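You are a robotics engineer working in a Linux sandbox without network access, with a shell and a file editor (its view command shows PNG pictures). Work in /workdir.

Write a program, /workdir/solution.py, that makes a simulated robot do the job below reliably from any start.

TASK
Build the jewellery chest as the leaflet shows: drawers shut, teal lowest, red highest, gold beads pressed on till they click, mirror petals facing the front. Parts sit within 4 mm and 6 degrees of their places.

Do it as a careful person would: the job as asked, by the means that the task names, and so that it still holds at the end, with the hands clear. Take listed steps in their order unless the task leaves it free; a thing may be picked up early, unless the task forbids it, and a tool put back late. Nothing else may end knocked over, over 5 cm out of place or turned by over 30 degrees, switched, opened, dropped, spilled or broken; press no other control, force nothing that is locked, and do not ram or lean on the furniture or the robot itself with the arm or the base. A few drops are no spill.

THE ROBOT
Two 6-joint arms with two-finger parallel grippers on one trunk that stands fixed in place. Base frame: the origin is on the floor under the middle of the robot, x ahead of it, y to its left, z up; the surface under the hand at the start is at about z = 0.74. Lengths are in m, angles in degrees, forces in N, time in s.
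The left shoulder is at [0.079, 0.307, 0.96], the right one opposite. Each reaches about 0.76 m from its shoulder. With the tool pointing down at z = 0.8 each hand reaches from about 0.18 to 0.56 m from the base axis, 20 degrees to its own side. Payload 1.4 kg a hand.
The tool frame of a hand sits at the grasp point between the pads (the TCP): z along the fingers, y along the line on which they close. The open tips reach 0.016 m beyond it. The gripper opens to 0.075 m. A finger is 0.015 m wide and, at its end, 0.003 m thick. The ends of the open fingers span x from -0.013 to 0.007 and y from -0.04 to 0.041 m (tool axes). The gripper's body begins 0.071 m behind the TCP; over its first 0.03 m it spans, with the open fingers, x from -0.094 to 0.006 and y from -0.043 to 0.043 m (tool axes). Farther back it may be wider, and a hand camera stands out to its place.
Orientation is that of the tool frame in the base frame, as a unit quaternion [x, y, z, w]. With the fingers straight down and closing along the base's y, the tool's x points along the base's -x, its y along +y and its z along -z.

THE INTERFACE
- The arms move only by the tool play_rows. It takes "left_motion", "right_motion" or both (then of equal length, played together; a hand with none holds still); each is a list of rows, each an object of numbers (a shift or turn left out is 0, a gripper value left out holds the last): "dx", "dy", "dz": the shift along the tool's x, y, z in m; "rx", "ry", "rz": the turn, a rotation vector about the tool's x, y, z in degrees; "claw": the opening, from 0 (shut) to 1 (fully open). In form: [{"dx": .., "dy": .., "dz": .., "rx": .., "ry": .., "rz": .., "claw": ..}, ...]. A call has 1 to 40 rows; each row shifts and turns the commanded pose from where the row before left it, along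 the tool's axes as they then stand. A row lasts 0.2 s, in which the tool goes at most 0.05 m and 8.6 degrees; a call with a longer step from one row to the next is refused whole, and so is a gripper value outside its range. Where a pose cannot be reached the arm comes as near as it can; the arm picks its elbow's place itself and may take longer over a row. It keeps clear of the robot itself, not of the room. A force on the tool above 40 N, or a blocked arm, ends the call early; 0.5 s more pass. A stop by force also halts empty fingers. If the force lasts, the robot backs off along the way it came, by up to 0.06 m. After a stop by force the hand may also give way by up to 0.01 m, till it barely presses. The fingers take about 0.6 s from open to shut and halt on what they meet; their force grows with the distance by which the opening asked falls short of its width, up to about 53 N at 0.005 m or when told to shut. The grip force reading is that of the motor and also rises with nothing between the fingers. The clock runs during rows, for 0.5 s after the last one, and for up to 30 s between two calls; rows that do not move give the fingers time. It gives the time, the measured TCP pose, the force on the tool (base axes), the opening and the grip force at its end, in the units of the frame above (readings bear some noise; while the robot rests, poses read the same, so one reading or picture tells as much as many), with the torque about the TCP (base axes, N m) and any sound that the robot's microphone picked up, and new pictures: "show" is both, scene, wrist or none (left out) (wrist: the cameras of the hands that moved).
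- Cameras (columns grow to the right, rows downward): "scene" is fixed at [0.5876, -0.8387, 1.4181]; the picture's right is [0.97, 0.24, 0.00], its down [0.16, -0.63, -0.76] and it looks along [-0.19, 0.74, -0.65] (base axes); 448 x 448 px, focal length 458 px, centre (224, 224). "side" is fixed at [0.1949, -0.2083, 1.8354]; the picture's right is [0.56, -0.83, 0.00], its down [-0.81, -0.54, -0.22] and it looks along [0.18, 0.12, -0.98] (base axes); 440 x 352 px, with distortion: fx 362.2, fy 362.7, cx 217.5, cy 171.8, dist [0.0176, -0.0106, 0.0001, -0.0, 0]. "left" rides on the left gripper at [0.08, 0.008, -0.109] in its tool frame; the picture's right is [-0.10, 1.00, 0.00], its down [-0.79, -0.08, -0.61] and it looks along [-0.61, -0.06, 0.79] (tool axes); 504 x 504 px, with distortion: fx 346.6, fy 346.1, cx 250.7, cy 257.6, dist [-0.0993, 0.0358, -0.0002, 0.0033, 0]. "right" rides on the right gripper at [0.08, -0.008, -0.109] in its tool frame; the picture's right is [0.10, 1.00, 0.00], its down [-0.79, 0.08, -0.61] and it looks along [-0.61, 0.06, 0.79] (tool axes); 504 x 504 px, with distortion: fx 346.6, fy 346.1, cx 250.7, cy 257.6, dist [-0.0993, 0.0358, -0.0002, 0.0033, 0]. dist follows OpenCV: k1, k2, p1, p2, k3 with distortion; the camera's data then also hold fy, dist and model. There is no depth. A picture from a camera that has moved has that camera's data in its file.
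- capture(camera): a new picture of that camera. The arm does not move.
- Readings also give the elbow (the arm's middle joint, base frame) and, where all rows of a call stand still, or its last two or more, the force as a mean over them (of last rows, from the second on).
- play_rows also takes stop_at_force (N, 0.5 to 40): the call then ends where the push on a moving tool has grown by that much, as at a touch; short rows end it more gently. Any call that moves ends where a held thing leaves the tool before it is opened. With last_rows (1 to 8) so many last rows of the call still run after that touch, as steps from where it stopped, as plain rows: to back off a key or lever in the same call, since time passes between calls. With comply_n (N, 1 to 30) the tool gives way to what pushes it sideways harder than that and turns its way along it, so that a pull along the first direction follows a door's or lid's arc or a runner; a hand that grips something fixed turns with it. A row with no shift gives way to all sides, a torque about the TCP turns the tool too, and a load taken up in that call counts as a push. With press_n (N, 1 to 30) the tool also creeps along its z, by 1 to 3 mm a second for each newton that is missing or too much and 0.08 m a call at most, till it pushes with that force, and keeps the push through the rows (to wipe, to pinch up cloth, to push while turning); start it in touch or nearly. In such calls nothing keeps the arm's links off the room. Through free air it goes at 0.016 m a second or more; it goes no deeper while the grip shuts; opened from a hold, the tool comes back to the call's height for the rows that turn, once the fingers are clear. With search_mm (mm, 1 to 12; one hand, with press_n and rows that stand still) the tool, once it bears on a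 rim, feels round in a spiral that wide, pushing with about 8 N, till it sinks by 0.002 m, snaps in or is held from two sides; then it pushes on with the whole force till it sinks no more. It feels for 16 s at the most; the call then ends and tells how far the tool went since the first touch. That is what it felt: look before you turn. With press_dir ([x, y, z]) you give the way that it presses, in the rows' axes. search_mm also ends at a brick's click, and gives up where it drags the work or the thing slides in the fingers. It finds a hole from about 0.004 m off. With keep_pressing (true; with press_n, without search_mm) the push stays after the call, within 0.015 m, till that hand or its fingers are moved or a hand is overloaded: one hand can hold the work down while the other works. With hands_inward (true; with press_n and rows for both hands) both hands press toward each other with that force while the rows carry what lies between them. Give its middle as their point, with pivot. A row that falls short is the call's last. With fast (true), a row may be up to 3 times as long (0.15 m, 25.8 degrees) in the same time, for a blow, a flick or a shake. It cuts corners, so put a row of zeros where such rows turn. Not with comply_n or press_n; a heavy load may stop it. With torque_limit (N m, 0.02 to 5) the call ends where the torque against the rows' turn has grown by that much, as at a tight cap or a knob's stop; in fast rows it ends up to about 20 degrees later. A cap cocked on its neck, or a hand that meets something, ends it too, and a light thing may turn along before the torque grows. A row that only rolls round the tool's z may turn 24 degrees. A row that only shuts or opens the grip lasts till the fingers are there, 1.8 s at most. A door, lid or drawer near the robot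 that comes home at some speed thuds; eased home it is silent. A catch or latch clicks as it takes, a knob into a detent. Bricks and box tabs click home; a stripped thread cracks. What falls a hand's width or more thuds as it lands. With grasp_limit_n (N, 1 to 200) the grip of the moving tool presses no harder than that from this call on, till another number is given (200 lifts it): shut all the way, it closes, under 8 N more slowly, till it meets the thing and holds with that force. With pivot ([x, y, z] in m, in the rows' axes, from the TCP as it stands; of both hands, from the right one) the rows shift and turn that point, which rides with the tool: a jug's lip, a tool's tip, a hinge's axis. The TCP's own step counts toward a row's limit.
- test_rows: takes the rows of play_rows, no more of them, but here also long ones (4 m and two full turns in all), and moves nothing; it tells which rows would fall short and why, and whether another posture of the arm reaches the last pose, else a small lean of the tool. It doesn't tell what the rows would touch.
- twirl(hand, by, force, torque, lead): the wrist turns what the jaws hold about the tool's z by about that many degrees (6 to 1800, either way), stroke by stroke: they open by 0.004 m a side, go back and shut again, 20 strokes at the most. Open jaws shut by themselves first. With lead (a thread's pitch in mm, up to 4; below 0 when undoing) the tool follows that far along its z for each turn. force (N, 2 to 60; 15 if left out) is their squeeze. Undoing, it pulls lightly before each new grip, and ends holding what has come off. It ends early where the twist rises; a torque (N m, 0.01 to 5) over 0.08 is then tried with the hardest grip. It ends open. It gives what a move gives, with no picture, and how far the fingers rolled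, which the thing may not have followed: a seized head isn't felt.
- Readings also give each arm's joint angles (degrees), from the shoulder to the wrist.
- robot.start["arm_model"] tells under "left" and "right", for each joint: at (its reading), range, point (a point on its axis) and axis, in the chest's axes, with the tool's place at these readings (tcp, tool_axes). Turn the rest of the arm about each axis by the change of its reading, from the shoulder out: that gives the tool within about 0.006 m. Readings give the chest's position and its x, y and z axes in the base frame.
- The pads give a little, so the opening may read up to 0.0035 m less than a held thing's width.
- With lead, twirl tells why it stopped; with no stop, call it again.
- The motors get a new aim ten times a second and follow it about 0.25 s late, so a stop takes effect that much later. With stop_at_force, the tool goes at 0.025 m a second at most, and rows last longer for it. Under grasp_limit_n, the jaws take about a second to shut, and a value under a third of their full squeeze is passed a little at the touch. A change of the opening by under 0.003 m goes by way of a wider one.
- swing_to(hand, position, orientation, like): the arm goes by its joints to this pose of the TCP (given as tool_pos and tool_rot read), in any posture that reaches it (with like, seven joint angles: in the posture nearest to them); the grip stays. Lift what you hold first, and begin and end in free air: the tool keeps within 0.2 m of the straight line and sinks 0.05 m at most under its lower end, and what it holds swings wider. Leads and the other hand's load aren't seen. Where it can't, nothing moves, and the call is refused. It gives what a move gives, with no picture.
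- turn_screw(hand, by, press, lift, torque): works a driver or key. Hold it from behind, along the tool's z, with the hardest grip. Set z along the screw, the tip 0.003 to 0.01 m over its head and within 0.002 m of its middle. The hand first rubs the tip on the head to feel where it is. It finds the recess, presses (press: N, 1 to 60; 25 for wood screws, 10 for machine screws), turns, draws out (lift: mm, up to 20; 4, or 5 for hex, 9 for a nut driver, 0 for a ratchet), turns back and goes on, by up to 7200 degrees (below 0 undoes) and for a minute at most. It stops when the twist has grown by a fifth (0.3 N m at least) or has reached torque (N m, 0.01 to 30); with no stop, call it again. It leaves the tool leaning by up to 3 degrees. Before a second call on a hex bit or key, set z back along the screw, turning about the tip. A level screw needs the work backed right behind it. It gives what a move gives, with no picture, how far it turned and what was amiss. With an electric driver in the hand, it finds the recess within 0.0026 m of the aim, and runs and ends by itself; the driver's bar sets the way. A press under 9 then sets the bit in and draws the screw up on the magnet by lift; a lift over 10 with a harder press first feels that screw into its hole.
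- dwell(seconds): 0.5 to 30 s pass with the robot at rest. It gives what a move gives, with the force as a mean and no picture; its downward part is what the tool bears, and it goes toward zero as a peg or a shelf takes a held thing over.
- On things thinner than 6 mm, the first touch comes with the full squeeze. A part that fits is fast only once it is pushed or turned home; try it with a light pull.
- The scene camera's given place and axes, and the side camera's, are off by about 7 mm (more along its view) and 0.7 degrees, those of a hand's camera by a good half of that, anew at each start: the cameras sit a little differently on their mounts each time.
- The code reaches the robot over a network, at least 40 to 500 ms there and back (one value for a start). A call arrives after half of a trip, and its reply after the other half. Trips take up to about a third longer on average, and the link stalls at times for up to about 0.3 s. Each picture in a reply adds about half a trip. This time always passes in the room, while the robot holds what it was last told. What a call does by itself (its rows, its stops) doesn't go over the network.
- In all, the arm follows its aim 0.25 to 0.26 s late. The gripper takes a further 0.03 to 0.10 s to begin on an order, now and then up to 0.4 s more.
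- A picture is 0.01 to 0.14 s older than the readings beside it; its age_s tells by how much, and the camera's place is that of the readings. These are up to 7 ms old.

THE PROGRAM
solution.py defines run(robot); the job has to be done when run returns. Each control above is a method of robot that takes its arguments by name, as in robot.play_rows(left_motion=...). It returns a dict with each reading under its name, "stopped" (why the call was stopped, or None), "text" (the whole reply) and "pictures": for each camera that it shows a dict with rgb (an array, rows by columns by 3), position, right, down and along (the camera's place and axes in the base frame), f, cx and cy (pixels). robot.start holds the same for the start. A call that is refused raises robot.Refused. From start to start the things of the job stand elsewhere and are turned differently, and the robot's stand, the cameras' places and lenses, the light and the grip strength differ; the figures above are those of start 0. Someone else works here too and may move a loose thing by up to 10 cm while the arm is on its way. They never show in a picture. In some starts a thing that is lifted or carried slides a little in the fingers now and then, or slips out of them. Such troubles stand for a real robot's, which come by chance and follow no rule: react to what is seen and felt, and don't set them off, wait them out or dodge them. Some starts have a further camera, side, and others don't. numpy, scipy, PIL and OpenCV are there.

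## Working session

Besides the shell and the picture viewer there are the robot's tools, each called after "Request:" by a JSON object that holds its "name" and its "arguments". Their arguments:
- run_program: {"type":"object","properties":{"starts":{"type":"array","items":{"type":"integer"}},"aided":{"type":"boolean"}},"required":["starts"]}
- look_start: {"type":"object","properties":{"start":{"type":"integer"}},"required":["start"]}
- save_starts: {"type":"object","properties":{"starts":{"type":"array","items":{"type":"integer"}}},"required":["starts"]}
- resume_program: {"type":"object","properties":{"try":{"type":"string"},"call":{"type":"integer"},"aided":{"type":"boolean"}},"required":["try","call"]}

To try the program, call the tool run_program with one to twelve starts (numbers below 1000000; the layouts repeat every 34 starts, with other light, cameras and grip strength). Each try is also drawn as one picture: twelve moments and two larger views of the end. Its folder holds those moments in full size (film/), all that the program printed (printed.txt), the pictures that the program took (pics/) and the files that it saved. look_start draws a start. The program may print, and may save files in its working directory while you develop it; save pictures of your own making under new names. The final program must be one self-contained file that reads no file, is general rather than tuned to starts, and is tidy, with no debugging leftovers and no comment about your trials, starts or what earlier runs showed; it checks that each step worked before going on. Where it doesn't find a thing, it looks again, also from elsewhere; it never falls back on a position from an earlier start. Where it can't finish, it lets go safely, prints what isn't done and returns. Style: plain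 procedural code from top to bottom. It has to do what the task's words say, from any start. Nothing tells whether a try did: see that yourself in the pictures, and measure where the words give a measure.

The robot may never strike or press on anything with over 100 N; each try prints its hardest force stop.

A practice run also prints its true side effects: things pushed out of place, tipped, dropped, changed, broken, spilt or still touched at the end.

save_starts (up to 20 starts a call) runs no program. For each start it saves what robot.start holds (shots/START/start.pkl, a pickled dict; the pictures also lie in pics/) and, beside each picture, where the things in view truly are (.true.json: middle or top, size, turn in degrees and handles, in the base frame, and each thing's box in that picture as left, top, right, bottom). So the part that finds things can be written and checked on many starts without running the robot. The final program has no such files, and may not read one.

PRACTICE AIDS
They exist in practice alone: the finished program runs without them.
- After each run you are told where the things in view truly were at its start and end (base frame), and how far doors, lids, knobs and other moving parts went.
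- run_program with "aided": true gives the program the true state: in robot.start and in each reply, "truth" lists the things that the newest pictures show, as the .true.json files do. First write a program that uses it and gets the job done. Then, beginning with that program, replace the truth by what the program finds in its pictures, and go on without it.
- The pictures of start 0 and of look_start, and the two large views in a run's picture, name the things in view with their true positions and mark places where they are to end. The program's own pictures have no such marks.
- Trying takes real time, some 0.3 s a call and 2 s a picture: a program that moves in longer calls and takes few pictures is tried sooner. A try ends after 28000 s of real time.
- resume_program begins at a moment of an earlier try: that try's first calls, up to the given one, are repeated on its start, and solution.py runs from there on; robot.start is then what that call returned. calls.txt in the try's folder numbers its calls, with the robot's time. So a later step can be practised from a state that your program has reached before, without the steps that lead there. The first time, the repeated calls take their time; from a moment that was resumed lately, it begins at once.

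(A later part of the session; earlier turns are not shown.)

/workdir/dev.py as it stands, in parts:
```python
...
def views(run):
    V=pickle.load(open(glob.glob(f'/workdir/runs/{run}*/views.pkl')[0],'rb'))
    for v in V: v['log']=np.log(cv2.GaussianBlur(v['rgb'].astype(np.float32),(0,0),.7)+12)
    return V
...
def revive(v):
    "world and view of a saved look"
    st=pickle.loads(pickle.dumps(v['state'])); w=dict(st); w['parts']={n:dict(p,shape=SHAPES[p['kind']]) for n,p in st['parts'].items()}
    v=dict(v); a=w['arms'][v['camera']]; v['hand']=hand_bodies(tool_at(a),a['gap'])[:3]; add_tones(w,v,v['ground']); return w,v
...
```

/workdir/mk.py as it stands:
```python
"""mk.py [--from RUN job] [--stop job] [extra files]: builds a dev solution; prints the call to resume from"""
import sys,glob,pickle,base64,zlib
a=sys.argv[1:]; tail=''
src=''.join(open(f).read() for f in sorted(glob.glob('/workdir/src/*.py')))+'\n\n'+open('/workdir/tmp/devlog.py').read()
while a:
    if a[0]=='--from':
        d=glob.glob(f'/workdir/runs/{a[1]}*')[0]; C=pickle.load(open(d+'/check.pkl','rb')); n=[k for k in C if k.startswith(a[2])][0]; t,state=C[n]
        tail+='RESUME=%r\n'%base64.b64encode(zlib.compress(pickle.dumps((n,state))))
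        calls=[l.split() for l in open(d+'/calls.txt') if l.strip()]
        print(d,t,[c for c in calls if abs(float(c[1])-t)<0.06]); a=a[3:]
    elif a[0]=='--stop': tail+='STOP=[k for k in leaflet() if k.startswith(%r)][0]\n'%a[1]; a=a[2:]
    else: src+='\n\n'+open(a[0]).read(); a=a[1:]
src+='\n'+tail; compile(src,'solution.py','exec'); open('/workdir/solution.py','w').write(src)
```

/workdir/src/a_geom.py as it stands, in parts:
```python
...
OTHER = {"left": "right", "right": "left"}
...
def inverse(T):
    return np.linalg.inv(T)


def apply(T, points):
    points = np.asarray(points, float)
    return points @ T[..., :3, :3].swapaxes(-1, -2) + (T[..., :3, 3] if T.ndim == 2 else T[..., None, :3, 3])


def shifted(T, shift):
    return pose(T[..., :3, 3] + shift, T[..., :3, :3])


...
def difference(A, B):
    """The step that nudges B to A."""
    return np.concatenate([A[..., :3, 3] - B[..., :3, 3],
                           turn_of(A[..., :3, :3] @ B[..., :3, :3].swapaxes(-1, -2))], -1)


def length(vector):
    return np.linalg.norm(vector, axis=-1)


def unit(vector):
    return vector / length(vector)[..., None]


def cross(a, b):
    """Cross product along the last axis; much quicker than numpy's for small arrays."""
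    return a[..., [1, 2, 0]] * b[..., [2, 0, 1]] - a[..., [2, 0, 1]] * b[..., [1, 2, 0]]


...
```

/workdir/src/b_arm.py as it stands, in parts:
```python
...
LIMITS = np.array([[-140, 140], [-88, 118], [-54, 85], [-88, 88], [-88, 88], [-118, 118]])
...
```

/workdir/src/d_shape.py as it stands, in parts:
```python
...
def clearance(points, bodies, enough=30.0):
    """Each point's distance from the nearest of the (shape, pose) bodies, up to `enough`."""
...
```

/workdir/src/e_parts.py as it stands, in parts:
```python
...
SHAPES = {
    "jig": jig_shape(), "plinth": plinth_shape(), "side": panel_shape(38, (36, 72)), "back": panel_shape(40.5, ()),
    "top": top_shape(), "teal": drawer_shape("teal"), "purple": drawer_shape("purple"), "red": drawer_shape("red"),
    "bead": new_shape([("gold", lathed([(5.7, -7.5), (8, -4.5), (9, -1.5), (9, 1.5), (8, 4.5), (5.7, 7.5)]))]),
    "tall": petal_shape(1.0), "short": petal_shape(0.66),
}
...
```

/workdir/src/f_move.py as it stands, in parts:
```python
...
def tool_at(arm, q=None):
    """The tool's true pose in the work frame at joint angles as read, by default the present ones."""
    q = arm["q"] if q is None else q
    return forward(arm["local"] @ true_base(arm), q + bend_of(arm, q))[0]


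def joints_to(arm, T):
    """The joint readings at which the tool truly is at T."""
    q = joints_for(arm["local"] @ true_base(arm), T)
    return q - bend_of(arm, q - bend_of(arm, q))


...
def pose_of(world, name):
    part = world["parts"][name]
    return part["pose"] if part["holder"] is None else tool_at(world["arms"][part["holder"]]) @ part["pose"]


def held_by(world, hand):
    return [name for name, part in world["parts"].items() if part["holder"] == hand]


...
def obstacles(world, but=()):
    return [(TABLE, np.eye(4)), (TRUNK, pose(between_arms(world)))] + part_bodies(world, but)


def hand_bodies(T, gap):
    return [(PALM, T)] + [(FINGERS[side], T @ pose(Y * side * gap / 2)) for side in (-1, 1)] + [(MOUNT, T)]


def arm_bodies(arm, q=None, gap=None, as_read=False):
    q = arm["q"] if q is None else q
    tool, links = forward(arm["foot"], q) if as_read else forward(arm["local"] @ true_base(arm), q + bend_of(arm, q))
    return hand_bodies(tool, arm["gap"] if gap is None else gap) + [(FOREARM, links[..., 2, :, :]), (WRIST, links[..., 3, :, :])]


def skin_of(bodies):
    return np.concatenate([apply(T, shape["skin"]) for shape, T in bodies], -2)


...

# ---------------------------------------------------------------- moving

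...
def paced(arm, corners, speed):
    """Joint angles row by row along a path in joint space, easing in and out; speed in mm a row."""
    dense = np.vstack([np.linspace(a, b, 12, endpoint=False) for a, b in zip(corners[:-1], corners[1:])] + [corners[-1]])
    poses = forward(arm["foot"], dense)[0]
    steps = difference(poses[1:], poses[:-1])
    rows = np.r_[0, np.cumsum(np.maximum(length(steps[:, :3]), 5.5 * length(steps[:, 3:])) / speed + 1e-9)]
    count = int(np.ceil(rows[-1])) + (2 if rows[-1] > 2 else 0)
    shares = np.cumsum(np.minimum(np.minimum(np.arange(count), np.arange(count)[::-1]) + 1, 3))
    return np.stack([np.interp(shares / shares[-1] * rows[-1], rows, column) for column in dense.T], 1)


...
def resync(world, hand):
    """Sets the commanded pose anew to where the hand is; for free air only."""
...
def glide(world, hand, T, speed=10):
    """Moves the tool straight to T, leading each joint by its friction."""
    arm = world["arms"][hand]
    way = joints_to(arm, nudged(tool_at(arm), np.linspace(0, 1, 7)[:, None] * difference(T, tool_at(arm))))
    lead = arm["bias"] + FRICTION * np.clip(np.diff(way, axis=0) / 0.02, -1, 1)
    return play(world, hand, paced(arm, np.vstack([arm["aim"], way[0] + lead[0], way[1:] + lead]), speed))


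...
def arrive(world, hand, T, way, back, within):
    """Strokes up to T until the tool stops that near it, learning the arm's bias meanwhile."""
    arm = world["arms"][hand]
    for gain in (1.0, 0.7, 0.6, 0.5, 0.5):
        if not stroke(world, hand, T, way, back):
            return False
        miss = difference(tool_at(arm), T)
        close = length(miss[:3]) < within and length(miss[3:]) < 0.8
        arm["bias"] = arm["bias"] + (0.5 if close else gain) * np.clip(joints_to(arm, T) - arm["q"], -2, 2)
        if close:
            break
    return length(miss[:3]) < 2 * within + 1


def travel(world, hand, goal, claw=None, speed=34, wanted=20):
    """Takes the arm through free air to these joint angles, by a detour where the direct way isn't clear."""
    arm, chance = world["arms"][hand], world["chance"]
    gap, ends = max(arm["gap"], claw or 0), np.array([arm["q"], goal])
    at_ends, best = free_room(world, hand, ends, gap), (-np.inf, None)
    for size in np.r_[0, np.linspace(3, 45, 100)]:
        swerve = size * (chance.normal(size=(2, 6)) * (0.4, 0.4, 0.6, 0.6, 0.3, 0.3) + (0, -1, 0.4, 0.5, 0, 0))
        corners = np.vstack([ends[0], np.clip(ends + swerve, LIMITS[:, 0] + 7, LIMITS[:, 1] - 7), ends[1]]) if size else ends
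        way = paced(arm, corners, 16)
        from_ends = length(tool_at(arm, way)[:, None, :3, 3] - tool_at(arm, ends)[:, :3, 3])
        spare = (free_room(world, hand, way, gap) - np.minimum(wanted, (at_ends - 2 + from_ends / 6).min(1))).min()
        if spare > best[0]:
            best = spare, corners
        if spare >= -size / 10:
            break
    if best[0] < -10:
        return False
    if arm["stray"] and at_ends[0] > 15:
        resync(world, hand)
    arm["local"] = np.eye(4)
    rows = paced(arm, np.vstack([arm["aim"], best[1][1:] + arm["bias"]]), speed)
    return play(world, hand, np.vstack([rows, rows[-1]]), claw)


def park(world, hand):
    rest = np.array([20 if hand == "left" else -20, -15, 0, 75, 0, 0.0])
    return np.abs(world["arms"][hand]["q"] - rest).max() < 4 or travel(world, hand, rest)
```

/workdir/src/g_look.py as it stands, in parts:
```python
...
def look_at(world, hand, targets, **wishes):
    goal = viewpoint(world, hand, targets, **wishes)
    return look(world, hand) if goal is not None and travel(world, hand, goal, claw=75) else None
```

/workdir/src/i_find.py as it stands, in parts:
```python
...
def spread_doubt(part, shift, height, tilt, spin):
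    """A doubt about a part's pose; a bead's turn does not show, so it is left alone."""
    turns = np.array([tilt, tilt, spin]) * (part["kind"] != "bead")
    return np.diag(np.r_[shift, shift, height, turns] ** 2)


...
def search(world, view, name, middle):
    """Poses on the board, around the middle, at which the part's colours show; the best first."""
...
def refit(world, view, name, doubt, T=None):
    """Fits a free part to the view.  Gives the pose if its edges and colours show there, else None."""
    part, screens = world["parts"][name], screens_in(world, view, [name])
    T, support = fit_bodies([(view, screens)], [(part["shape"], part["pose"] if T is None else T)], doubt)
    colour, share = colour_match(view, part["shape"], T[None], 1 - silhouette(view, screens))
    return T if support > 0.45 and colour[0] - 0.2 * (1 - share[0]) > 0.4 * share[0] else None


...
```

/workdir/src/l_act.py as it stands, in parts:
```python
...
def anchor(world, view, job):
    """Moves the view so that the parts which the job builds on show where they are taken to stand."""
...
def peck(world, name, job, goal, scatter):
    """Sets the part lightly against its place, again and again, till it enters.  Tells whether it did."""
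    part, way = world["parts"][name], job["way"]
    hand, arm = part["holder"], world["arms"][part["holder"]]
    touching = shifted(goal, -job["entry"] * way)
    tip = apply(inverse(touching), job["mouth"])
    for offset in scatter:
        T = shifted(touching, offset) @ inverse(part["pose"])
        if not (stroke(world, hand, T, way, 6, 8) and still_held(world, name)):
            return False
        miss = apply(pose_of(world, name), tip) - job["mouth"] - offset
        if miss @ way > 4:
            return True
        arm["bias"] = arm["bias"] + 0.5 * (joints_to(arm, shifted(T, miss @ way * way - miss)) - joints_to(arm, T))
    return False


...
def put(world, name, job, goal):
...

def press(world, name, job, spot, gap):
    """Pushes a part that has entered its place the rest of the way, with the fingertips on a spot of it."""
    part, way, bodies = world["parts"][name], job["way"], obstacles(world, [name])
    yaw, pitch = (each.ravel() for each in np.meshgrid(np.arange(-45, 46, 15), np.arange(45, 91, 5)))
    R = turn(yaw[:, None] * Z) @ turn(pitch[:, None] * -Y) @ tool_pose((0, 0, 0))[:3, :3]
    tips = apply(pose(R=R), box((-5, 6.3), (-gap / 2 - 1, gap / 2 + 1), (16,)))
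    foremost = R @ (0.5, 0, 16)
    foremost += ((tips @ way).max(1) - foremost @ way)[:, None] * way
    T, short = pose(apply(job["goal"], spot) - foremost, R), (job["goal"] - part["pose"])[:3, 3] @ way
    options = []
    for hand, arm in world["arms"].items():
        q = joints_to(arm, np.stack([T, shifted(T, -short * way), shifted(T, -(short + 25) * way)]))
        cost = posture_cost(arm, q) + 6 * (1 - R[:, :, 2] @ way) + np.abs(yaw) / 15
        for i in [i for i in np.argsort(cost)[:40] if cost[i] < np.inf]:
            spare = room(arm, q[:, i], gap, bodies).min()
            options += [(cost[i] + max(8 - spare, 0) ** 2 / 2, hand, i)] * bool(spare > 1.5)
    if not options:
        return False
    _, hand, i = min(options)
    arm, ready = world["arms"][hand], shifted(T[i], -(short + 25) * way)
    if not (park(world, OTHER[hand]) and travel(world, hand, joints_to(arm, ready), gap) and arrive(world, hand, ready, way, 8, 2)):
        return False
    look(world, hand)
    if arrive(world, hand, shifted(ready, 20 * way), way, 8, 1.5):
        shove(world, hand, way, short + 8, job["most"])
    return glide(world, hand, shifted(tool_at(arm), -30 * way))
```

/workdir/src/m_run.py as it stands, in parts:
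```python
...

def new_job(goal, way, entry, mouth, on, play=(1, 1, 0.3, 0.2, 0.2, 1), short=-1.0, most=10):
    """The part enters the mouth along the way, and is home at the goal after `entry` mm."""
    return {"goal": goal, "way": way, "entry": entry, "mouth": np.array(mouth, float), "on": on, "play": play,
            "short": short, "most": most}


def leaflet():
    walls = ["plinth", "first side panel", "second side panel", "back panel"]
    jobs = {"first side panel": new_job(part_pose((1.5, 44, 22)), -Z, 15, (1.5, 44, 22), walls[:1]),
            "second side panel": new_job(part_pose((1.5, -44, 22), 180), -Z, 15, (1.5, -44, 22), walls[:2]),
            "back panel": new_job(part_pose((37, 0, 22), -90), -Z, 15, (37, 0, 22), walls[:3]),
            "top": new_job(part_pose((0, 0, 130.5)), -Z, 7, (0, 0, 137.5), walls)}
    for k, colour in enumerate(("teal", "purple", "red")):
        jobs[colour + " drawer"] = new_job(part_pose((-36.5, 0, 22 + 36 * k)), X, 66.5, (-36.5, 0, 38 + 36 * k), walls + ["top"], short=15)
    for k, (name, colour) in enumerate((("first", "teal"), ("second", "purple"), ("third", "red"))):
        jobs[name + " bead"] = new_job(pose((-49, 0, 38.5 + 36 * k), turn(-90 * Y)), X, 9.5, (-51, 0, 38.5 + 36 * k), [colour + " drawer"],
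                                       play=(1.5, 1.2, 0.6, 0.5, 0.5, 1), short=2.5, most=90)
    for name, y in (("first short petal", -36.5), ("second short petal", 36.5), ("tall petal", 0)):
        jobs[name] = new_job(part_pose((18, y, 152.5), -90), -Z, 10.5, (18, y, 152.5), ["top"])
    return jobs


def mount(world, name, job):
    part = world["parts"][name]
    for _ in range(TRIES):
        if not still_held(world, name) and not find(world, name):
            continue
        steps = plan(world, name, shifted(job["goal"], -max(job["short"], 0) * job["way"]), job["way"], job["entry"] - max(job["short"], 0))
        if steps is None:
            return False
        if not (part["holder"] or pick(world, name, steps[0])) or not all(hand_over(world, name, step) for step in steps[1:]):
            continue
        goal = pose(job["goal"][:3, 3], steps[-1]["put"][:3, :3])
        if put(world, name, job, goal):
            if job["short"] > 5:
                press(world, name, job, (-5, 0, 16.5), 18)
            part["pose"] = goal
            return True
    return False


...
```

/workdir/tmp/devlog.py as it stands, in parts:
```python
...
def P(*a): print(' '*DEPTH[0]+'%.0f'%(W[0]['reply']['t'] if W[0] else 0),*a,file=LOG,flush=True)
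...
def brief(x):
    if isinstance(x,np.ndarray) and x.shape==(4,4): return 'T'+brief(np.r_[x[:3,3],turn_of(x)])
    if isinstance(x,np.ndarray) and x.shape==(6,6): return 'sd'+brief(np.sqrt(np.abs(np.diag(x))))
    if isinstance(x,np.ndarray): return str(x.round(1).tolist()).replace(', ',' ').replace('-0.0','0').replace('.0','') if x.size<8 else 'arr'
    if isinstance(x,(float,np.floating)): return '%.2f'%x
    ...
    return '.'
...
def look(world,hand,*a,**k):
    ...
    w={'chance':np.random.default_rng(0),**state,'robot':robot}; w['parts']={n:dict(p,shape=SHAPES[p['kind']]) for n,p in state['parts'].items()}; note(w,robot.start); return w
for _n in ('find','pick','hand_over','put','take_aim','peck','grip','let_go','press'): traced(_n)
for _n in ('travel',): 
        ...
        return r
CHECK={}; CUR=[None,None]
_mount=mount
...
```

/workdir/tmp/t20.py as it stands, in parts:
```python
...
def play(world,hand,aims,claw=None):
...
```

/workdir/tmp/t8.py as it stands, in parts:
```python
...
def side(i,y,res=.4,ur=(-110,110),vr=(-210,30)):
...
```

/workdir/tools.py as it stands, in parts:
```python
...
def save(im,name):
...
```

```bash
cd /workdir; grep -n "def skin_of\|def free_room\|def paced" src/*.py; python - <<'E'
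p='src/f_move.py'; s=open(p).read()
i=s.index('def skin_of'); j=s.index('# ---------------------------------------------------------------- moving')
s=s[:i]+'''def skin_of(bodies, stride=1):
    return np.concatenate([apply(T, shape["skin"][::stride]) for shape, T in bodies], -2)


def room(arm, q, gap, bodies, load=(), enough=30, stride=1):
    """How clear of the bodies the arm and its load stay, for each of these postures; a stride makes it a quick guess."""
    own = arm_bodies(arm, q, gap)
    tool, corners = own[0][1], np.vstack([apply(T, shape["corners"]) for shape, T in bodies])[::stride]
    return np.minimum(clearance(skin_of(own + [(shape, tool @ T) for shape, T in load], stride), bodies, enough).min(-1),
                      clearance(apply(inverse(tool), corners), hand_bodies(np.eye(4), gap) + list(load), enough).min(-1))


def leeway(arm, q, other, other_q, enough=30, stride=1):
    """How far these postures are from where the robot's own guard, going by the readings, parts the arms."""
    own, others = arm_bodies(arm, q, as_read=True), arm_bodies(other, other_q, as_read=True)
    return np.minimum(clearance(skin_of(own, stride), others[4:], enough + 15).min(-1),
                      clearance(skin_of(own[4:], stride), others[:3], enough + 15).min(-1)) - 15


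def free_room(world, hand, q, gap, **fineness):
    """How clear of everything, the other arm included, this arm and what it holds stay."""
    arm, other, held = world["arms"][hand], world["arms"][OTHER[hand]], held_by(world, hand)
    load = [(world["parts"][name]["shape"], world["parts"][name]["pose"]) for name in held]
    return np.minimum(room(arm, q, gap, obstacles(world, held) + arm_bodies(other), load, **fineness),
                      leeway(arm, q, other, other["q"], **fineness))


'''+s[j:]
s=s.replace('''    """Joint angles row by row along a path in joint space, easing in and out; speed in mm a row."""''','''    """Joint angles row by row along a path in joint space, easing in and out; speed in mm a row, for all legs or for each."""''')
s=s.replace('''    rows = np.r_[0, np.cumsum(np.maximum(length(steps[:, :3]), 5.5 * length(steps[:, 3:])) / speed + 1e-9)]
''','''    spans = np.maximum(length(steps[:, :3]), 5.5 * length(steps[:, 3:])).reshape(-1, 12)
    rows = np.r_[0, np.cumsum(spans / np.reshape(speed, (-1, 1)) + 1e-9)]
''')
i=s.index('def travel'); j=s.index('def park')
s=s[:i]+'''def detour(world, hand, corners, gap):
    """Corners of a short way between two postures that keeps well clear of things, by narrowing random search."""
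    for sizes in ((30, 15), (14, 7)):
        corners = np.insert(corners, np.arange(1, len(corners)), (corners[1:] + corners[:-1]) / 2, axis=0)
        for size in sizes:
            for k in range(1, len(corners) - 1):
                swerves = size * world["chance"].normal(size=(24, 6)) * (0.6, 1, 1, 1, 0.6, 0.6) * np.linspace(0, 1.5, 24)[:, None]
                tried = np.clip(corners[k] + swerves, LIMITS[:, 0] + 5, LIMITS[:, 1] - 5)
                legs = np.linspace(corners[[k - 1, k + 1], None], tried, 7)
                hazard = 1 + np.exp((55 - free_room(world, hand, legs, gap, enough=70, stride=7)) / 10)
                corners[k] = tried[(hazard.mean(0) * length(legs[-1] - legs[0])).sum(0).argmin()]
    return corners


def travel(world, hand, goal, claw=None):
    """Takes the arm through free air to these joint angles, the more slowly the nearer it comes to things."""
    arm = world["arms"][hand]
    gap, ends = max(arm["gap"], claw or 0), np.array([arm["q"], goal])
    for wanted, growth in ((45, 0.3), (25, 0.2), (20, 0.1), (15, 0.05), (12, 0)):
        way = np.vstack([ends[0], paced(arm, ends if wanted > 40 else detour(world, hand, ends, gap), 14)])
        spare = free_room(world, hand, way, gap, enough=90, stride=2)
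        from_ends = length(tool_at(arm, way)[:, None, :3, 3] - tool_at(arm, ends)[:, :3, 3])
        if (spare > np.minimum(wanted, (spare[[0, -1]] - 2 + growth * from_ends).min(1))).all():
            break
    else:
        return False
    if arm["stray"] and spare[0] > 15:
        resync(world, hand)
    arm["local"] = np.eye(4)
    speed = np.clip((ndimage.minimum_filter1d(spare, 4)[1:] - 5) / 2.5, 5, 34)
    rows = paced(arm, np.vstack([arm["aim"], way[1:] + arm["bias"]]), speed)
    return play(world, hand, np.vstack([rows, rows[-1]]), claw)


'''+s[j:]
s=s.replace('''        miss = difference(tool_at(arm), T)
        close''','''        miss = difference(tool_at(arm), T)
        if length(miss[:3]) > 13:
            glide(world, hand, shifted(tool_at(arm), -back * way))
            return False
        close''')
s=s.replace('''learning the arm's bias meanwhile."""''','''learning the arm's bias meanwhile.  Backs off if blocked."""''')
open(p,'w').write(s)
E
python tmp/t20.py | cut -c1-110
```

```text
src/f_move.py:71:def skin_of(bodies):
src/f_move.py:89:def free_room(world, hand, q, gap):
src/f_move.py:103:def paced(arm, corners, speed):
[-22.43  29.81  23.39   1.48  13.37 -19.83] [ 32.97   0.1   45.13  12.25 -15.98  27.34]
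False 6.502906560897827
```

```bash
cd /workdir; cat > tmp/t23.py <<'E'
exec(open('/workdir/dev.py').read())
import time
V=views('023'); w1,_=revive(V[1]); w,_=revive(V[2]); a=w['arms']['right']; goal=a['q'].copy()
G=inverse(w['parts']['red drawer']['pose']); a['local']=w1['arms']['right']['local']
a['q']=a['aim']=joints_to(a,shifted(pose_of(w1,'red drawer')@G,32*Z)); o=w['arms']['left']; print(o['q'],tool_at(o)[:3,3])
for k in range(3):
    t=time.time(); c=detour(w,'right',np.array([a['q'],goal]),5); t=time.time()-t; way=paced(a,c,14)
    t2=time.time(); sp=free_room(w,'right',way,5,enough=90,stride=2); t2=time.time()-t2
    print(c.round(),t,t2); print(sp.round().astype(int)); print(leeway(a,way,o,o['q'],90).round().astype(int))
    i=sp.argmin(); print(tool_at(a,way[i])[:3,3],{n:int(room(a,way[[i]],5,[(p['shape'],p['pose'])],[(SHAPES['red'],inverse(G))])[0]) for n,p in w['parts'].items() if p['holder'] is None and room(a,way[[i]],5,[(p['shape'],p['pose'])],[(SHAPES['red'],inverse(G))])[0]<30})
E
python tmp/t23.py
```

```text
[ 19.68 -14.98  -0.03  75.5    0.24  -0.72] [-212.16  541.71  370.26]
[[-22.  30.  23.   1.  13. -20.]
 [-23.  -4.  27.  -9.   6. -11.]
 [ -1. -63.  53. -50.  17.  -6.]
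 [ 28. -60.  34.  -8.   1.   8.]
 [ 33.   0.  45.  12. -16.  27.]] 1.425447702407837 0.21614623069763184
[36 44 57 66 69 72 76 80 85 90 90 90 90 90 90 90 90 90 90 90 90 90 90 90 90 90 90 90 90 90 90 90 90 90 90 90 90 90 90 90 90 90 90 90 90 90 90 90 89 83 77 72 69 66 66 65 65 66 66 65 66 66 68 69 71 72
 72 73 71 67 64 65 70 71 73 78 84 86 87 84 83 87 86 86 86 86 86 87 83 84 85 85 85 85 85 84 83 82 81 80 75 62 48 40 29 18  6 -3  3 10 13 14]
[90 90 90 90 90 90 90 90 90 90 90 90 90 90 90 90 90 90 90 90 90 90 90 90 90 90 90 90 90 90 90 90 90 90 90 90 90 90 90 90 90 90 90 90 90 90 90 90 90 90 90 90 90 90 90 90 90 90 90 90 90 90 90 90 90 90
 90 90 90 90 90 90 90 90 90 90 90 90 90 90 90 90 90 90 90 90 90 90 90 90 90 90 90 90 90 90 90 90 90 90 90 90 90 90 90 90 90 90 90 90 90 90]
[-134.78   11.22  150.37] {'first side panel': 9, 'second side panel': 16, 'top': -2}
[[-22.  30.  23.   1.  13. -20.]
 [ -5.   3.  19.   5.   3.  -0.]
 [ 19. -36.  14.  -6.  -8.   3.]
 [ 27. -33.   3. -13.  13.  12.]
 [ 33.   0.  45.  12. -16.  27.]] 1.288012981414795 0.22009968757629395
[36 43 55 60 61 62 63 65 67 70 73 76 80 85 89 90 90 90 90 90 90 90 90 90 90 90 90 90 90 90 90 90 90 90 90 90 90 90 90 90 90 90 90 90 90 90 90 90 90 90 90 90 90 90 90 90 90 90 90 90 90 90 89 88 89 89
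 88 89 90 88 88 88 87 88 87 90 90 88 88 88 90 87 88 90 88 86 86 88 90 89 87 86 86 85 86 85 85 86 89 85 75 64 56 47 35 27 17  8 -3 -5  0  8 13 14]
[90 90 90 90 90 90 90 90 90 90 90 90 90 90 90 90 90 90 90 90 90 90 90 90 90 90 90 90 90 90 90 90 90 90 90 90 90 90 90 90 90 90 90 90 90 90 90 90 90 90 90 90 90 90 90 90 90 90 90 90 90 90 90 90 90 90
 90 90 90 90 90 90 90 90 90 90 90 90 90 90 90 90 90 90 90 90 90 90 90 90 90 90 90 90 90 90 90 90 90 90 90 90 90 90 90 90 90 90 90 90 90 90 90 90]
[-128.91   17.25  145.54] {'first side panel': 4, 'second side panel': 21, 'top': -5}
[[-22.  30.  23.   1.  13. -20.]
 [-18.  -3.  35. -11. -14.  -9.]
 [ 17. -46.  21. -37. -49.  13.]
 [ 36. -44.  19. -21. -39.  21.]
 [ 33.   0.  45.  12. -16.  27.]] 1.3619530200958252 0.23334908485412598
[35 43 55 67 73 77 82 87 90 90 90 90 90 90 90 90 90 90 90 90 90 90 90 90 90 90 90 90 90 90 90 90 90 90 90 90 90 90 90 90 90 90 90 90 90 90 90 90 90 90 90 90 90 90 90 90 90 90 90 89 86 83 81 78 75 73
 71 69 67 65 64 70 69 72 76 75 78 78 77 78 79 78 79 80 79 80 79 81 80 79 82 83 80 80 81 79 84 85 83 81 81 80 81 82 81 73 67 57 44 33 25 15  4 -5  0  8 13 14]
[90 90 90 90 90 90 90 90 90 90 90 90 90 90 90 90 90 90 90 90 90 90 90 90 90 90 90 90 90 90 90 90 90 90 90 90 90 90 90 90 90 90 90 90 90 90 90 90 90 90 90 90 90 90 90 90 90 90 90 90 90 90 90 90 90 90
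 90 90 90 90 90 90 90 90 90 90 90 90 90 90 90 90 90 90 90 90 90 90 90 90 90 90 90 90 90 90 90 90 90 90 90 90 90 90 90 90 90 90 90 90 90 90 90 90 90 90 90 90]
[-127.85   10.55  147.66] {'first side panel': 6, 'second side panel': 12, 'top': -5}
```

```bash
cd /workdir; python - <<'E'
p='src/f_move.py'; s=open(p).read()
i=s.index('def detour'); j=s.index('def travel')
s=s[:i]+'''def within_limits(q):
    return np.clip(q, LIMITS[:, 0] + 5, LIMITS[:, 1] - 5)


def way_out(world, hand, q, gap):
    """Postures that lead from this one, in short steps, away from what is near."""
    arm, way, spare = world["arms"][hand], [q], free_room(world, hand, q[None], gap, enough=70, stride=2)[0]
    while spare < 55 and len(way) < 8:
        shifts = max(20, 0.8 * spare) * unit(world["chance"].normal(size=(30, 3)) + 0.3 * Z)
        tried = within_limits(joints_to(arm, shifted(tool_at(arm, way[-1]), shifts)))
        found = free_room(world, hand, tried, gap, enough=70, stride=3)
        best = np.argmax(found + 0.15 * shifts[:, 2])
        if found[best] < spare - 3:
            break
        way, spare = way + [tried[best]], found[best]
    return np.array(way)


def detour(world, hand, ends, gap):
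    """Corners of a way between two postures that keeps well clear of things."""
    out, back = (way_out(world, hand, q, gap) for q in ends)
    sizes = np.linspace(0, 40, 36)
    swerves = sizes[:, None] * (world["chance"].normal(size=(36, 6)) * (0.3, 0.5, 0.6, 0.6, 0.3, 0.3) + (0, -0.8, 0.2, 0.4, 0, 0))
    middles = within_limits(np.linspace(out[-1], back[-1], 6)[[1, 4], None] + swerves)
    ways = np.vstack([np.linspace(out[-1], middles[0], 6)[1:], np.linspace(*middles, 10)[1:-1], np.linspace(middles[1], back[-1], 6)[:-1]])
    best = np.argmax(free_room(world, hand, ways, gap, enough=55, stride=7).min(0) - sizes / 3)
    return np.vstack([out, middles[:, best], back[::-1]])


'''+s[j:]
s=s.replace('((45, 0.3), (25, 0.2), (20, 0.1), (15, 0.05), (12, 0))','((45, 0.3), (30, 0.1), (25, 0.05), (18, 0), (12, 0))').replace('(spare[[0, -1]] - 2 + growth','(spare[[0, -1]] - 4 + growth')
open(p,'w').write(s)
E
python tmp/t23.py | grep -v "^ 90\|^\[90 90 90"
```

```text
[ 19.68 -14.98  -0.03  75.5    0.24  -0.72] [-212.16  541.71  370.26]
[[-22.  30.  23.   1.  13. -20.]
 [-23.  27.  21.   7.  14. -20.]
 [ -8.  -2.  23.  12.  11.  -4.]
 [ 34. -23.  29.  31. -10.  33.]
 [ 48.  -8.  32.  38. -23.  41.]
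 [ 40. -10.  38.  32. -19.  34.]
 [ 36.  -8.  41.  25. -18.  30.]
 [ 34.  -6.  46.  18. -16.  28.]
 [ 32.  -4.  49.  12. -16.  27.]
 [ 33.   0.  45.  12. -16.  27.]] 0.694770097732544 0.12784790992736816
[36 45 59 71 77 79 82 85 89 90 90 90 90 90 90 90 90 90 90 90 90 90 90 90 90 90 90 90 90 90 90 90 90 88 78 69 59 57 59 59 61 64 68 72 63 55 61 67 63 57 52 45 34 34 29 26 22 15 14]
[-149.79    0.08  114.92] {'first side panel': 26, 'second side panel': 25, 'purple drawer': 14, 'top': 15}
[[-22.  30.  23.   1.  13. -20.]
 [-23.  26.  22.   6.  14. -20.]
 [-13.  -4.  14.  14.   1.   0.]
 [ 27. -26.  22.  32. -19.  35.]
 [ 44. -11.  36.  36. -21.  38.]
 [ 38. -11.  40.  29. -18.  32.]
 [ 36.  -6.  41.  23. -18.  31.]
 [ 35.  -4.  45.  17. -17.  29.]
 [ 33.   0.  45.  12. -16.  27.]] 0.6014087200164795 0.12140417098999023
[36 45 59 71 77 79 81 83 86 89 90 90 90 90 90 90 90 90 90 90 90 90 90 90 90 90 90 90 90 90 90 90 90 90 90 90 90 90 90 90 90 90 88 86 80 72 65 60 61 62 59 61 62 63 57 53 62 60 52 43 35 32 30 24 17 14]
[-149.79    0.08  114.92] {'first side panel': 26, 'second side panel': 25, 'purple drawer': 14, 'top': 15}
[[-22.  30.  23.   1.  13. -20.]
 [-24.  27.  21.   7.  14. -21.]
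 [-24.  21.  19.  15.  14. -21.]
 [-10.  -5.  12.  27.   5. -15.]
 [ 30. -23.  22.  39. -16.  19.]
 [ 43.  -8.  35.  34. -21.  37.]
 [ 37. -10.  39.  29. -18.  31.]
 [ 35.  -7.  43.  22. -17.  29.]
 [ 33.  -4.  45.  17. -16.  27.]
 [ 33.   0.  45.  12. -16.  27.]] 0.6435906887054443 0.1132042407989502
[36 44 57 71 84 90 90 90 90 90 90 90 90 90 90 90 90 90 90 90 90 90 90 90 90 90 90 90 90 90 90 90 90 90 90 90 86 86 78 73 69 64 60 58 51 43 46 51 56 53 45 51 53 48 42 37 34 28 21 17 14]
[-149.79    0.08  114.92] {'first side panel': 26, 'second side panel': 25, 'purple drawer': 14, 'top': 15}
```

```bash
cd /workdir; python - <<'E'
p='src/l_act.py'; s=open(p).read()
s=s.replace('''def press(world, name, job, spot, gap):
    """Pushes a part that has entered its place the rest of the way, with the fingertips on a spot of it."""
    part, way, bodies = world["parts"][name], job["way"], obstacles(world, [name])
''','''def press(world, name, job):
    """Pushes a part that has entered its place the rest of the way, with the fingertips on a spot of it."""
    part, way, bodies, (spot, gap) = world["parts"][name], job["way"], obstacles(world, [name]), job["push"]
''')
s+='''

def inspect(world, name, job, hand):
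    """Measures where a part that was let go sits: from where the hand is, else from the side.  Tells whether it showed."""
    part, way = world["parts"][name], job["way"]
    doubt = spread_doubt(part, 0.8, 0.8, 1.5, 1.5)
    doubt[:3, :3] += 3.5 ** 2 * np.outer(way, way)
    for looker, steep in ((hand, None), (OTHER[hand], 30), (hand, 45)):
        if steep is None:
            view = look(world, looker)
        else:
            targets = apply(part["pose"], part["shape"]["edges"][::10, 0])
            view = park(world, OTHER[looker]) and look_at(world, looker, targets, steep=steep, but=[name] + job["on"], athwart=way)
        seen = refit(world, view, name, doubt) if view and (anchor(world, view, job) or view["placed"]) else None
        if seen is not None:
            part["pose"] = seen
            return True
    part["known"] = False
    return False
'''
s=s.replace('''    return glide(world, hand, shifted(tool_at(arm), -30 * way))
''','''    part["pose"] = shifted(part["pose"], max(short - 1, 0) * way)
    return glide(world, hand, shifted(tool_at(arm), -35 * way))
''')
s=s.replace('''    arm, ready = world["arms"][hand], shifted(T[i], -(short + 25) * way)
''','''    arm, ready, world["busy"] = world["arms"][hand], shifted(T[i], -(short + 25) * way), hand
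''')
s=s.replace('''    hand, arm = part["holder"], world["arms"][part["holder"]]
    hover =''','''    hand, arm, world["busy"] = part["holder"], world["arms"][part["holder"]], part["holder"]
    hover =''')
open(p,'w').write(s)
p='src/m_run.py'; s=open(p).read()
s=s.replace('short=-1.0, most=10):','short=-1.0, most=10, push=None):').replace('"short": short, "most": most}','"short": short, "most": most, "push": push}')
s=s.replace('walls + ["top"], short=15)','walls + ["top"], short=15, push=((-5, 0, 16.5), 18))').replace('short=2.5, most=90)','short=2.5, most=90, push=((0, 0, 7.5), 0))')
i=s.index('        if put(world'); j=s.index('def run')
s=s[:i]+'''        if put(world, name, job, goal) and seat(world, name, job, goal):
            return True
    return False


'''+s[j:]
s=s.replace('''def mount(''','''def seat(world, name, job, goal):
    """Checks that a part that was let go is home, and presses it on where it isn't."""
    part = world["parts"][name]
    for _ in range(4):
        if not inspect(world, name, job, world["busy"]):
            return False
        miss = difference(goal, part["pose"])
        if length(cross(miss[:3], job["way"])) > 3.5 or (length(miss[3:]) > 4.5 and part["kind"] != "bead"):
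            return False
        if miss[:3] @ job["way"] < 1.5:
            part["pose"] = goal
            return True
        if not (job["push"] and press(world, name, job)):
            return False
    return False


def mount(''')
open(p,'w').write(s)
p='tmp/devlog.py'; s=open(p).read()
s=s.replace("'let_go','press')","'let_go','press','seat')")
s=s.replace('''CHECK={}''','''_insp=inspect
def inspect(world,name,job,hand):
    r=_insp(world,name,job,hand); P('inspect',r,brief(difference(world['parts'][name]['pose'],job['goal']))); return r
CHECK={}''')
open(p,'w').write(s)
E
python mk.py --from 022 "first bead" --stop "second bead"
```

```text
/workdir/runs/022_start0 774.8 [['358', '774.8', 's', 'play_rows']]
```

Request:
{"name": "resume_program", "arguments": {"try": "022_start0", "call": 358}}

```text
start 0: the program ran to its end; ended at 918 s after 45 calls; force stops 0; side effects: chest knob is still touched; picture: runs/024_start0/film.png
truly, at the start (base frame, m): chest side panel middle [0.53, -0.018, 0.816], turned 0.0 degrees; chest side panel middle [0.53, 0.04, 0.816], turned 0.0 degrees; chest back panel middle [0.53, 0.101, 0.816], turned 0.0 degrees; marble chest top middle [0.409, 0.253, 0.759], turned -28.0 degrees; teal chest drawer middle [0.403, -0.315, 0.765], turned -90.0 degrees; purple chest drawer middle [0.533, -0.315, 0.765], turned -90.0 degrees; red chest drawer middle [0.533, -0.445, 0.765], turned -90.0 degrees; tall crest petal middle [0.391, -0.016, 0.791], turned 0.0 degrees; short crest petal middle [0.39, 0.042, 0.779], turned 0.0 degrees; short crest petal middle [0.39, 0.1, 0.779], turned 0.0 degrees; gold drawer bead middle [0.395, -0.415, 0.755], turned -90.0 degrees; gold drawer bead middle [0.389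, -0.456, 0.755], turned -72.0 degrees; gold drawer bead middle [0.395, -0.515, 0.755], turned -90.0 degrees; grey project board middle [0.455, -0.15, 0.753], turned -90.0 degrees; marble chest plinth middle [0.503, -0.15, 0.759], turned -90.0 degrees
truly, at the end (base frame, m): chest side panel middle [0.601, -0.056, 0.763], turned -84.0 degrees; chest side panel middle [0.517, -0.193, 0.825], turned -180.0 degrees; chest back panel middle [0.612, -0.144, 0.785], turned 94.0 degrees; marble chest top middle [0.685, -0.137, 0.831], turned -91.0 degrees; teal chest drawer middle [0.516, -0.145, 0.79], turned -98.0 degrees; purple chest drawer middle [0.439, -0.153, 0.782], turned -97.0 degrees; red chest drawer middle [0.508, -0.145, 0.825], turned -101.0 degrees; tall crest petal middle [0.395, -0.015, 0.791], turned 0.0 degrees; short crest petal middle [0.394, 0.043, 0.779], turned 0.0 degrees; short crest petal middle [0.394, 0.1, 0.779], turned 0.0 degrees; gold drawer bead middle [0.308, -0.386, 1.087], turned 161.0 degrees; gold drawer bead middle [0.393, -0.455, 0.755], turned -72.0 degrees; gold drawer bead middle [0.399, -0.514, 0.755], turned -90.0 degrees
Not done: first bead
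```

```bash
cd /workdir; W=150 ./lg 024 . 90
```

```text
774 ===== first bead
774 > find first bead
 780 look#0 r  [-0.8 0.7 0.4 0 0.1 0.1]
 780 fit 0 bead [-1.1 0.3 0.2 0 0 0] 0.86
780 plan first bead 5.0s [('right', 6, 0, 10, -0.5, 0.0, -0.9, 18)]
780 > pick first bead
 801 look#1 r  [-0.5 0.3 0.5 0 0 0.1]
 801 fit 1 bead [1.4 -0.3 -0.1 0 0 0] 1.00
  805 claw right 0.00 -> 16.70
807 > put first bead T[-49 0 38.5 0 -90 0]
 825 look#2 r  [-1.3 0.4 0.4 0.1 0.1 0.1]
 825 fit 2 bead [0 0 0 0 0 0] 0.00
 834 > take_aim first bead
  846 look#3 l  [0.2 1.3 0.6 0 0 0.2]
  846 look#4 r  [-0.9 0.6 0 0 0 0.1]
  846 fit 4 teal [0.8 1.4 -0.3 0 0 0.2] 0.61
  846 fit 3 teal [0.8 0.7 -0.5 0.2 -0.1 -2.1] 0.34
  846 fit 4 3 bead [-6.1 0 0.4 0 0 0] 0.77
 857 > peck first bead T[-49 0 38.5 0 -90 0] arr
  859 stroke r [-3.1 -0.1 0.4 -1.2 0.6 0.8]  tip [-3.2 0 0.2]
  861 stroke r [-2.3 -2.2 1.1 -1.3 0.7 0.3]  tip [-2.3 -2.2 0.9]
  863 stroke r [-1.4 -2.1 0.6 -1.6 0.6 0.4]  tip [-1.5 -2.2 0.5]
  865 stroke r [-2.2 -0.3 -0.2 -1.3 1 0.4]  tip [-2.3 -0.3 -0.5]
  867 stroke r [-1.4 0.5 -1 -1.1 0.6 0.6]  tip [-1.5 0.5 -1.2]
 867 < peck False 
 871 > take_aim first bead
  881 look#5 l  [-3.2 1 0.7 0 -0.1 0.1]
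  881 look#6 r  [-4.4 0 -0.2 0.1 0 0.2]
  881 fit 6 teal [0.3 0.7 -0.1 0.1 0 0.1] 0.41
  881 fit 5 teal [0.4 -0.1 0 0 0 -0.2] 0.05
  881 fit 6 5 bead [0 0 0 0 0 0] 0.00
 888 < take_aim False cpu 6.3
 891 > take_aim first bead
  903 look#7 l  [-3 0.9 0.9 0.1 0 0.1]
  903 look#8 r  [-3.9 0.2 0.1 0.1 0.1 0]
  903 fit 8 teal [-0.5 0.3 -0.2 -0.1 0 0] 0.38
  903 fit 7 teal [1 0.1 0 0 0 -0.6] 0.18
  903 fit 8 7 bead [0 0 0 0 0 0] 0.00
 909 < take_aim False cpu 7.4
909 < put False cpu 23.0
```

View /workdir/runs/024_start0/film.png

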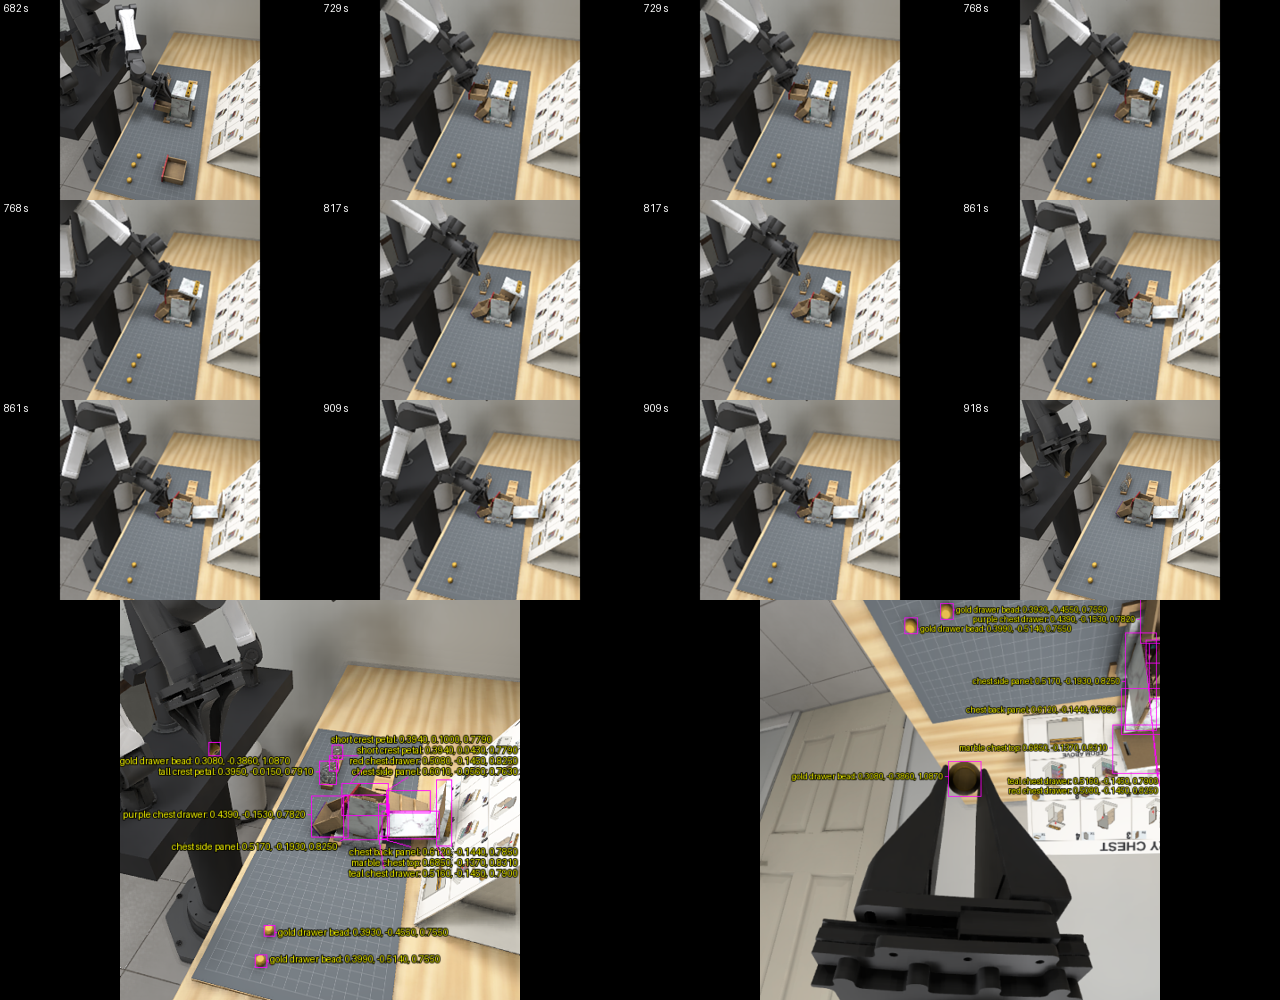

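```bash
cd /workdir; ls runs/022*/film runs/024*/film; python - <<'E'
from PIL import Image
import glob
def crop(f): return Image.open(f).crop((120,110,330,320)).resize((420,420),Image.LANCZOS)
a=sorted(glob.glob('runs/022*/film/*')); b=sorted(glob.glob('runs/024*/film/*')); c=sorted(glob.glob('runs/023*/film/*'))
print(Image.open(a[0]).size)
fs=a[-4:-1]+b[:2]+c[7:9]+b[3:4]+a[-1:]
print(fs)
im=Image.new('RGB',(1260,1260))
for i,f in enumerate(fs): im.paste(crop(f),(i%3*420,i//3*420))
im.save('tmp/a.png')
E
./lg 022 "===== purple" 100 | grep -v push | tail -42
```

```text
runs/022_start0/film:
00_287s.png
01_326s.png
02_343s.png
03_386s.png
04_432s.png
05_455s.png
06_509s.png
07_537s.png
08_598s.png
09_672s.png
10_707s.png
11_784s.png

runs/024_start0/film:
00_682s.png
01_729s.png
02_729s.png
03_768s.png
04_768s.png
05_817s.png
06_817s.png
07_861s.png
08_861s.png
09_909s.png
10_909s.png
11_918s.png
(640, 400)
['runs/022_start0/film/08_598s.png', 'runs/022_start0/film/09_672s.png', 'runs/022_start0/film/10_707s.png', 'runs/024_start0/film/00_682s.png', 'runs/024_start0/film/01_729s.png', 'runs/023_start0/film/07_671s.png', 'runs/023_start0/film/08_707s.png', 'runs/024_start0/film/03_768s.png', 'runs/022_start0/film/11_784s.png']
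  631 look#11 l  [2 2 0.5 0 0.1 0.2]
  631 look#12 r  [-0.8 0.3 0 0 0.1 0.2]
  631 fit 12 plinth [0.5 0.7 0.2 -0.1 0.1 0.7] 0.85
  631 fit 11 plinth [0.8 1.3 0.1 0 0 -0.3] 0.84
  631 fit 12 11 purple [-0.2 0.2 0.2 0.5 -1 -0.1] 0.79
 640 > peck purple drawer T[-36.5 0 58 0 0 0] arr
  642 stroke r [8.9 0.4 -0.2 0.1 -0.1 0.1]  tip [8.9 0.5 -0.1]
 642 shove 42.56
  654 claw right 26.50 -> 26.30
656 > press purple drawer (-5,0,16.50) 18
 673 look#13 l  [-1 -0.7 -0.3 0 0.1 -0.2]
 677 shove 19.44
684 ===== red drawer
684 > find red drawer
 696 look#14 r  [-0.5 -0.5 -0.5 0 -0.1 -0.2]
 696 fit 14 red [0.4 -0.7 0 -0.1 0.3 0] 0.92
696 plan red drawer 0.7s [('right', -20, 0, 23, 0.6, 0.0, -0.8, 6)]
696 > pick red drawer
 701 look#15 r  [-0.2 -0.2 -0.5 -0.1 0 -0.2]
 701 fit 15 red [0.7 0 -0.1 0.1 -0.4 0] 0.88
  709 claw right 0.00 -> 4.30
710 > put red drawer T[-36.5 0 94 0 0 0]
 732 look#16 r  [-0.9 0.5 -0.2 0 -0.1 0.2]
 732 fit 16 red [0.9 0.2 0.1 0.1 0.7 0.1] 0.88
 734 > take_aim red drawer
  740 look#17 l  [2 1.3 1.1 0.1 0 0.2]
  740 look#18 r  [-0.6 0.4 0.2 0 0.1 0.2]
  740 fit 18 plinth [0.7 0.2 0.3 0 0.1 0.1] 0.86
  740 fit 17 plinth [0.7 1 0 0.1 0.1 -0.4] 0.66
  740 fit 18 17 red [-1.2 0.4 0.5 0.4 -0.1 0.1] 0.69
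 748 > peck red drawer T[-36.5 0 94 0 0 0] arr
  750 stroke r [8.2 0.8 0.7 0.1 0.2 0.3]  tip [8.2 1.3 0.5]
 750 shove 43.36
  760 claw right 26.30 -> 26.50
762 > press red drawer (-5,0,16.50) 18
 766 look#19 r  [-0.6 0.7 -0.3 0.1 0 0.1]
 768 shove 22.92
775 ===== first bead
775 > find first bead
 778 look#20 r  [-0.2 1 -0.1 0 0 0.1]
 778 fit 20 bead [-0.3 0.1 0.3 0 0 0] 0.86
778 plan first bead 2.6s None
```

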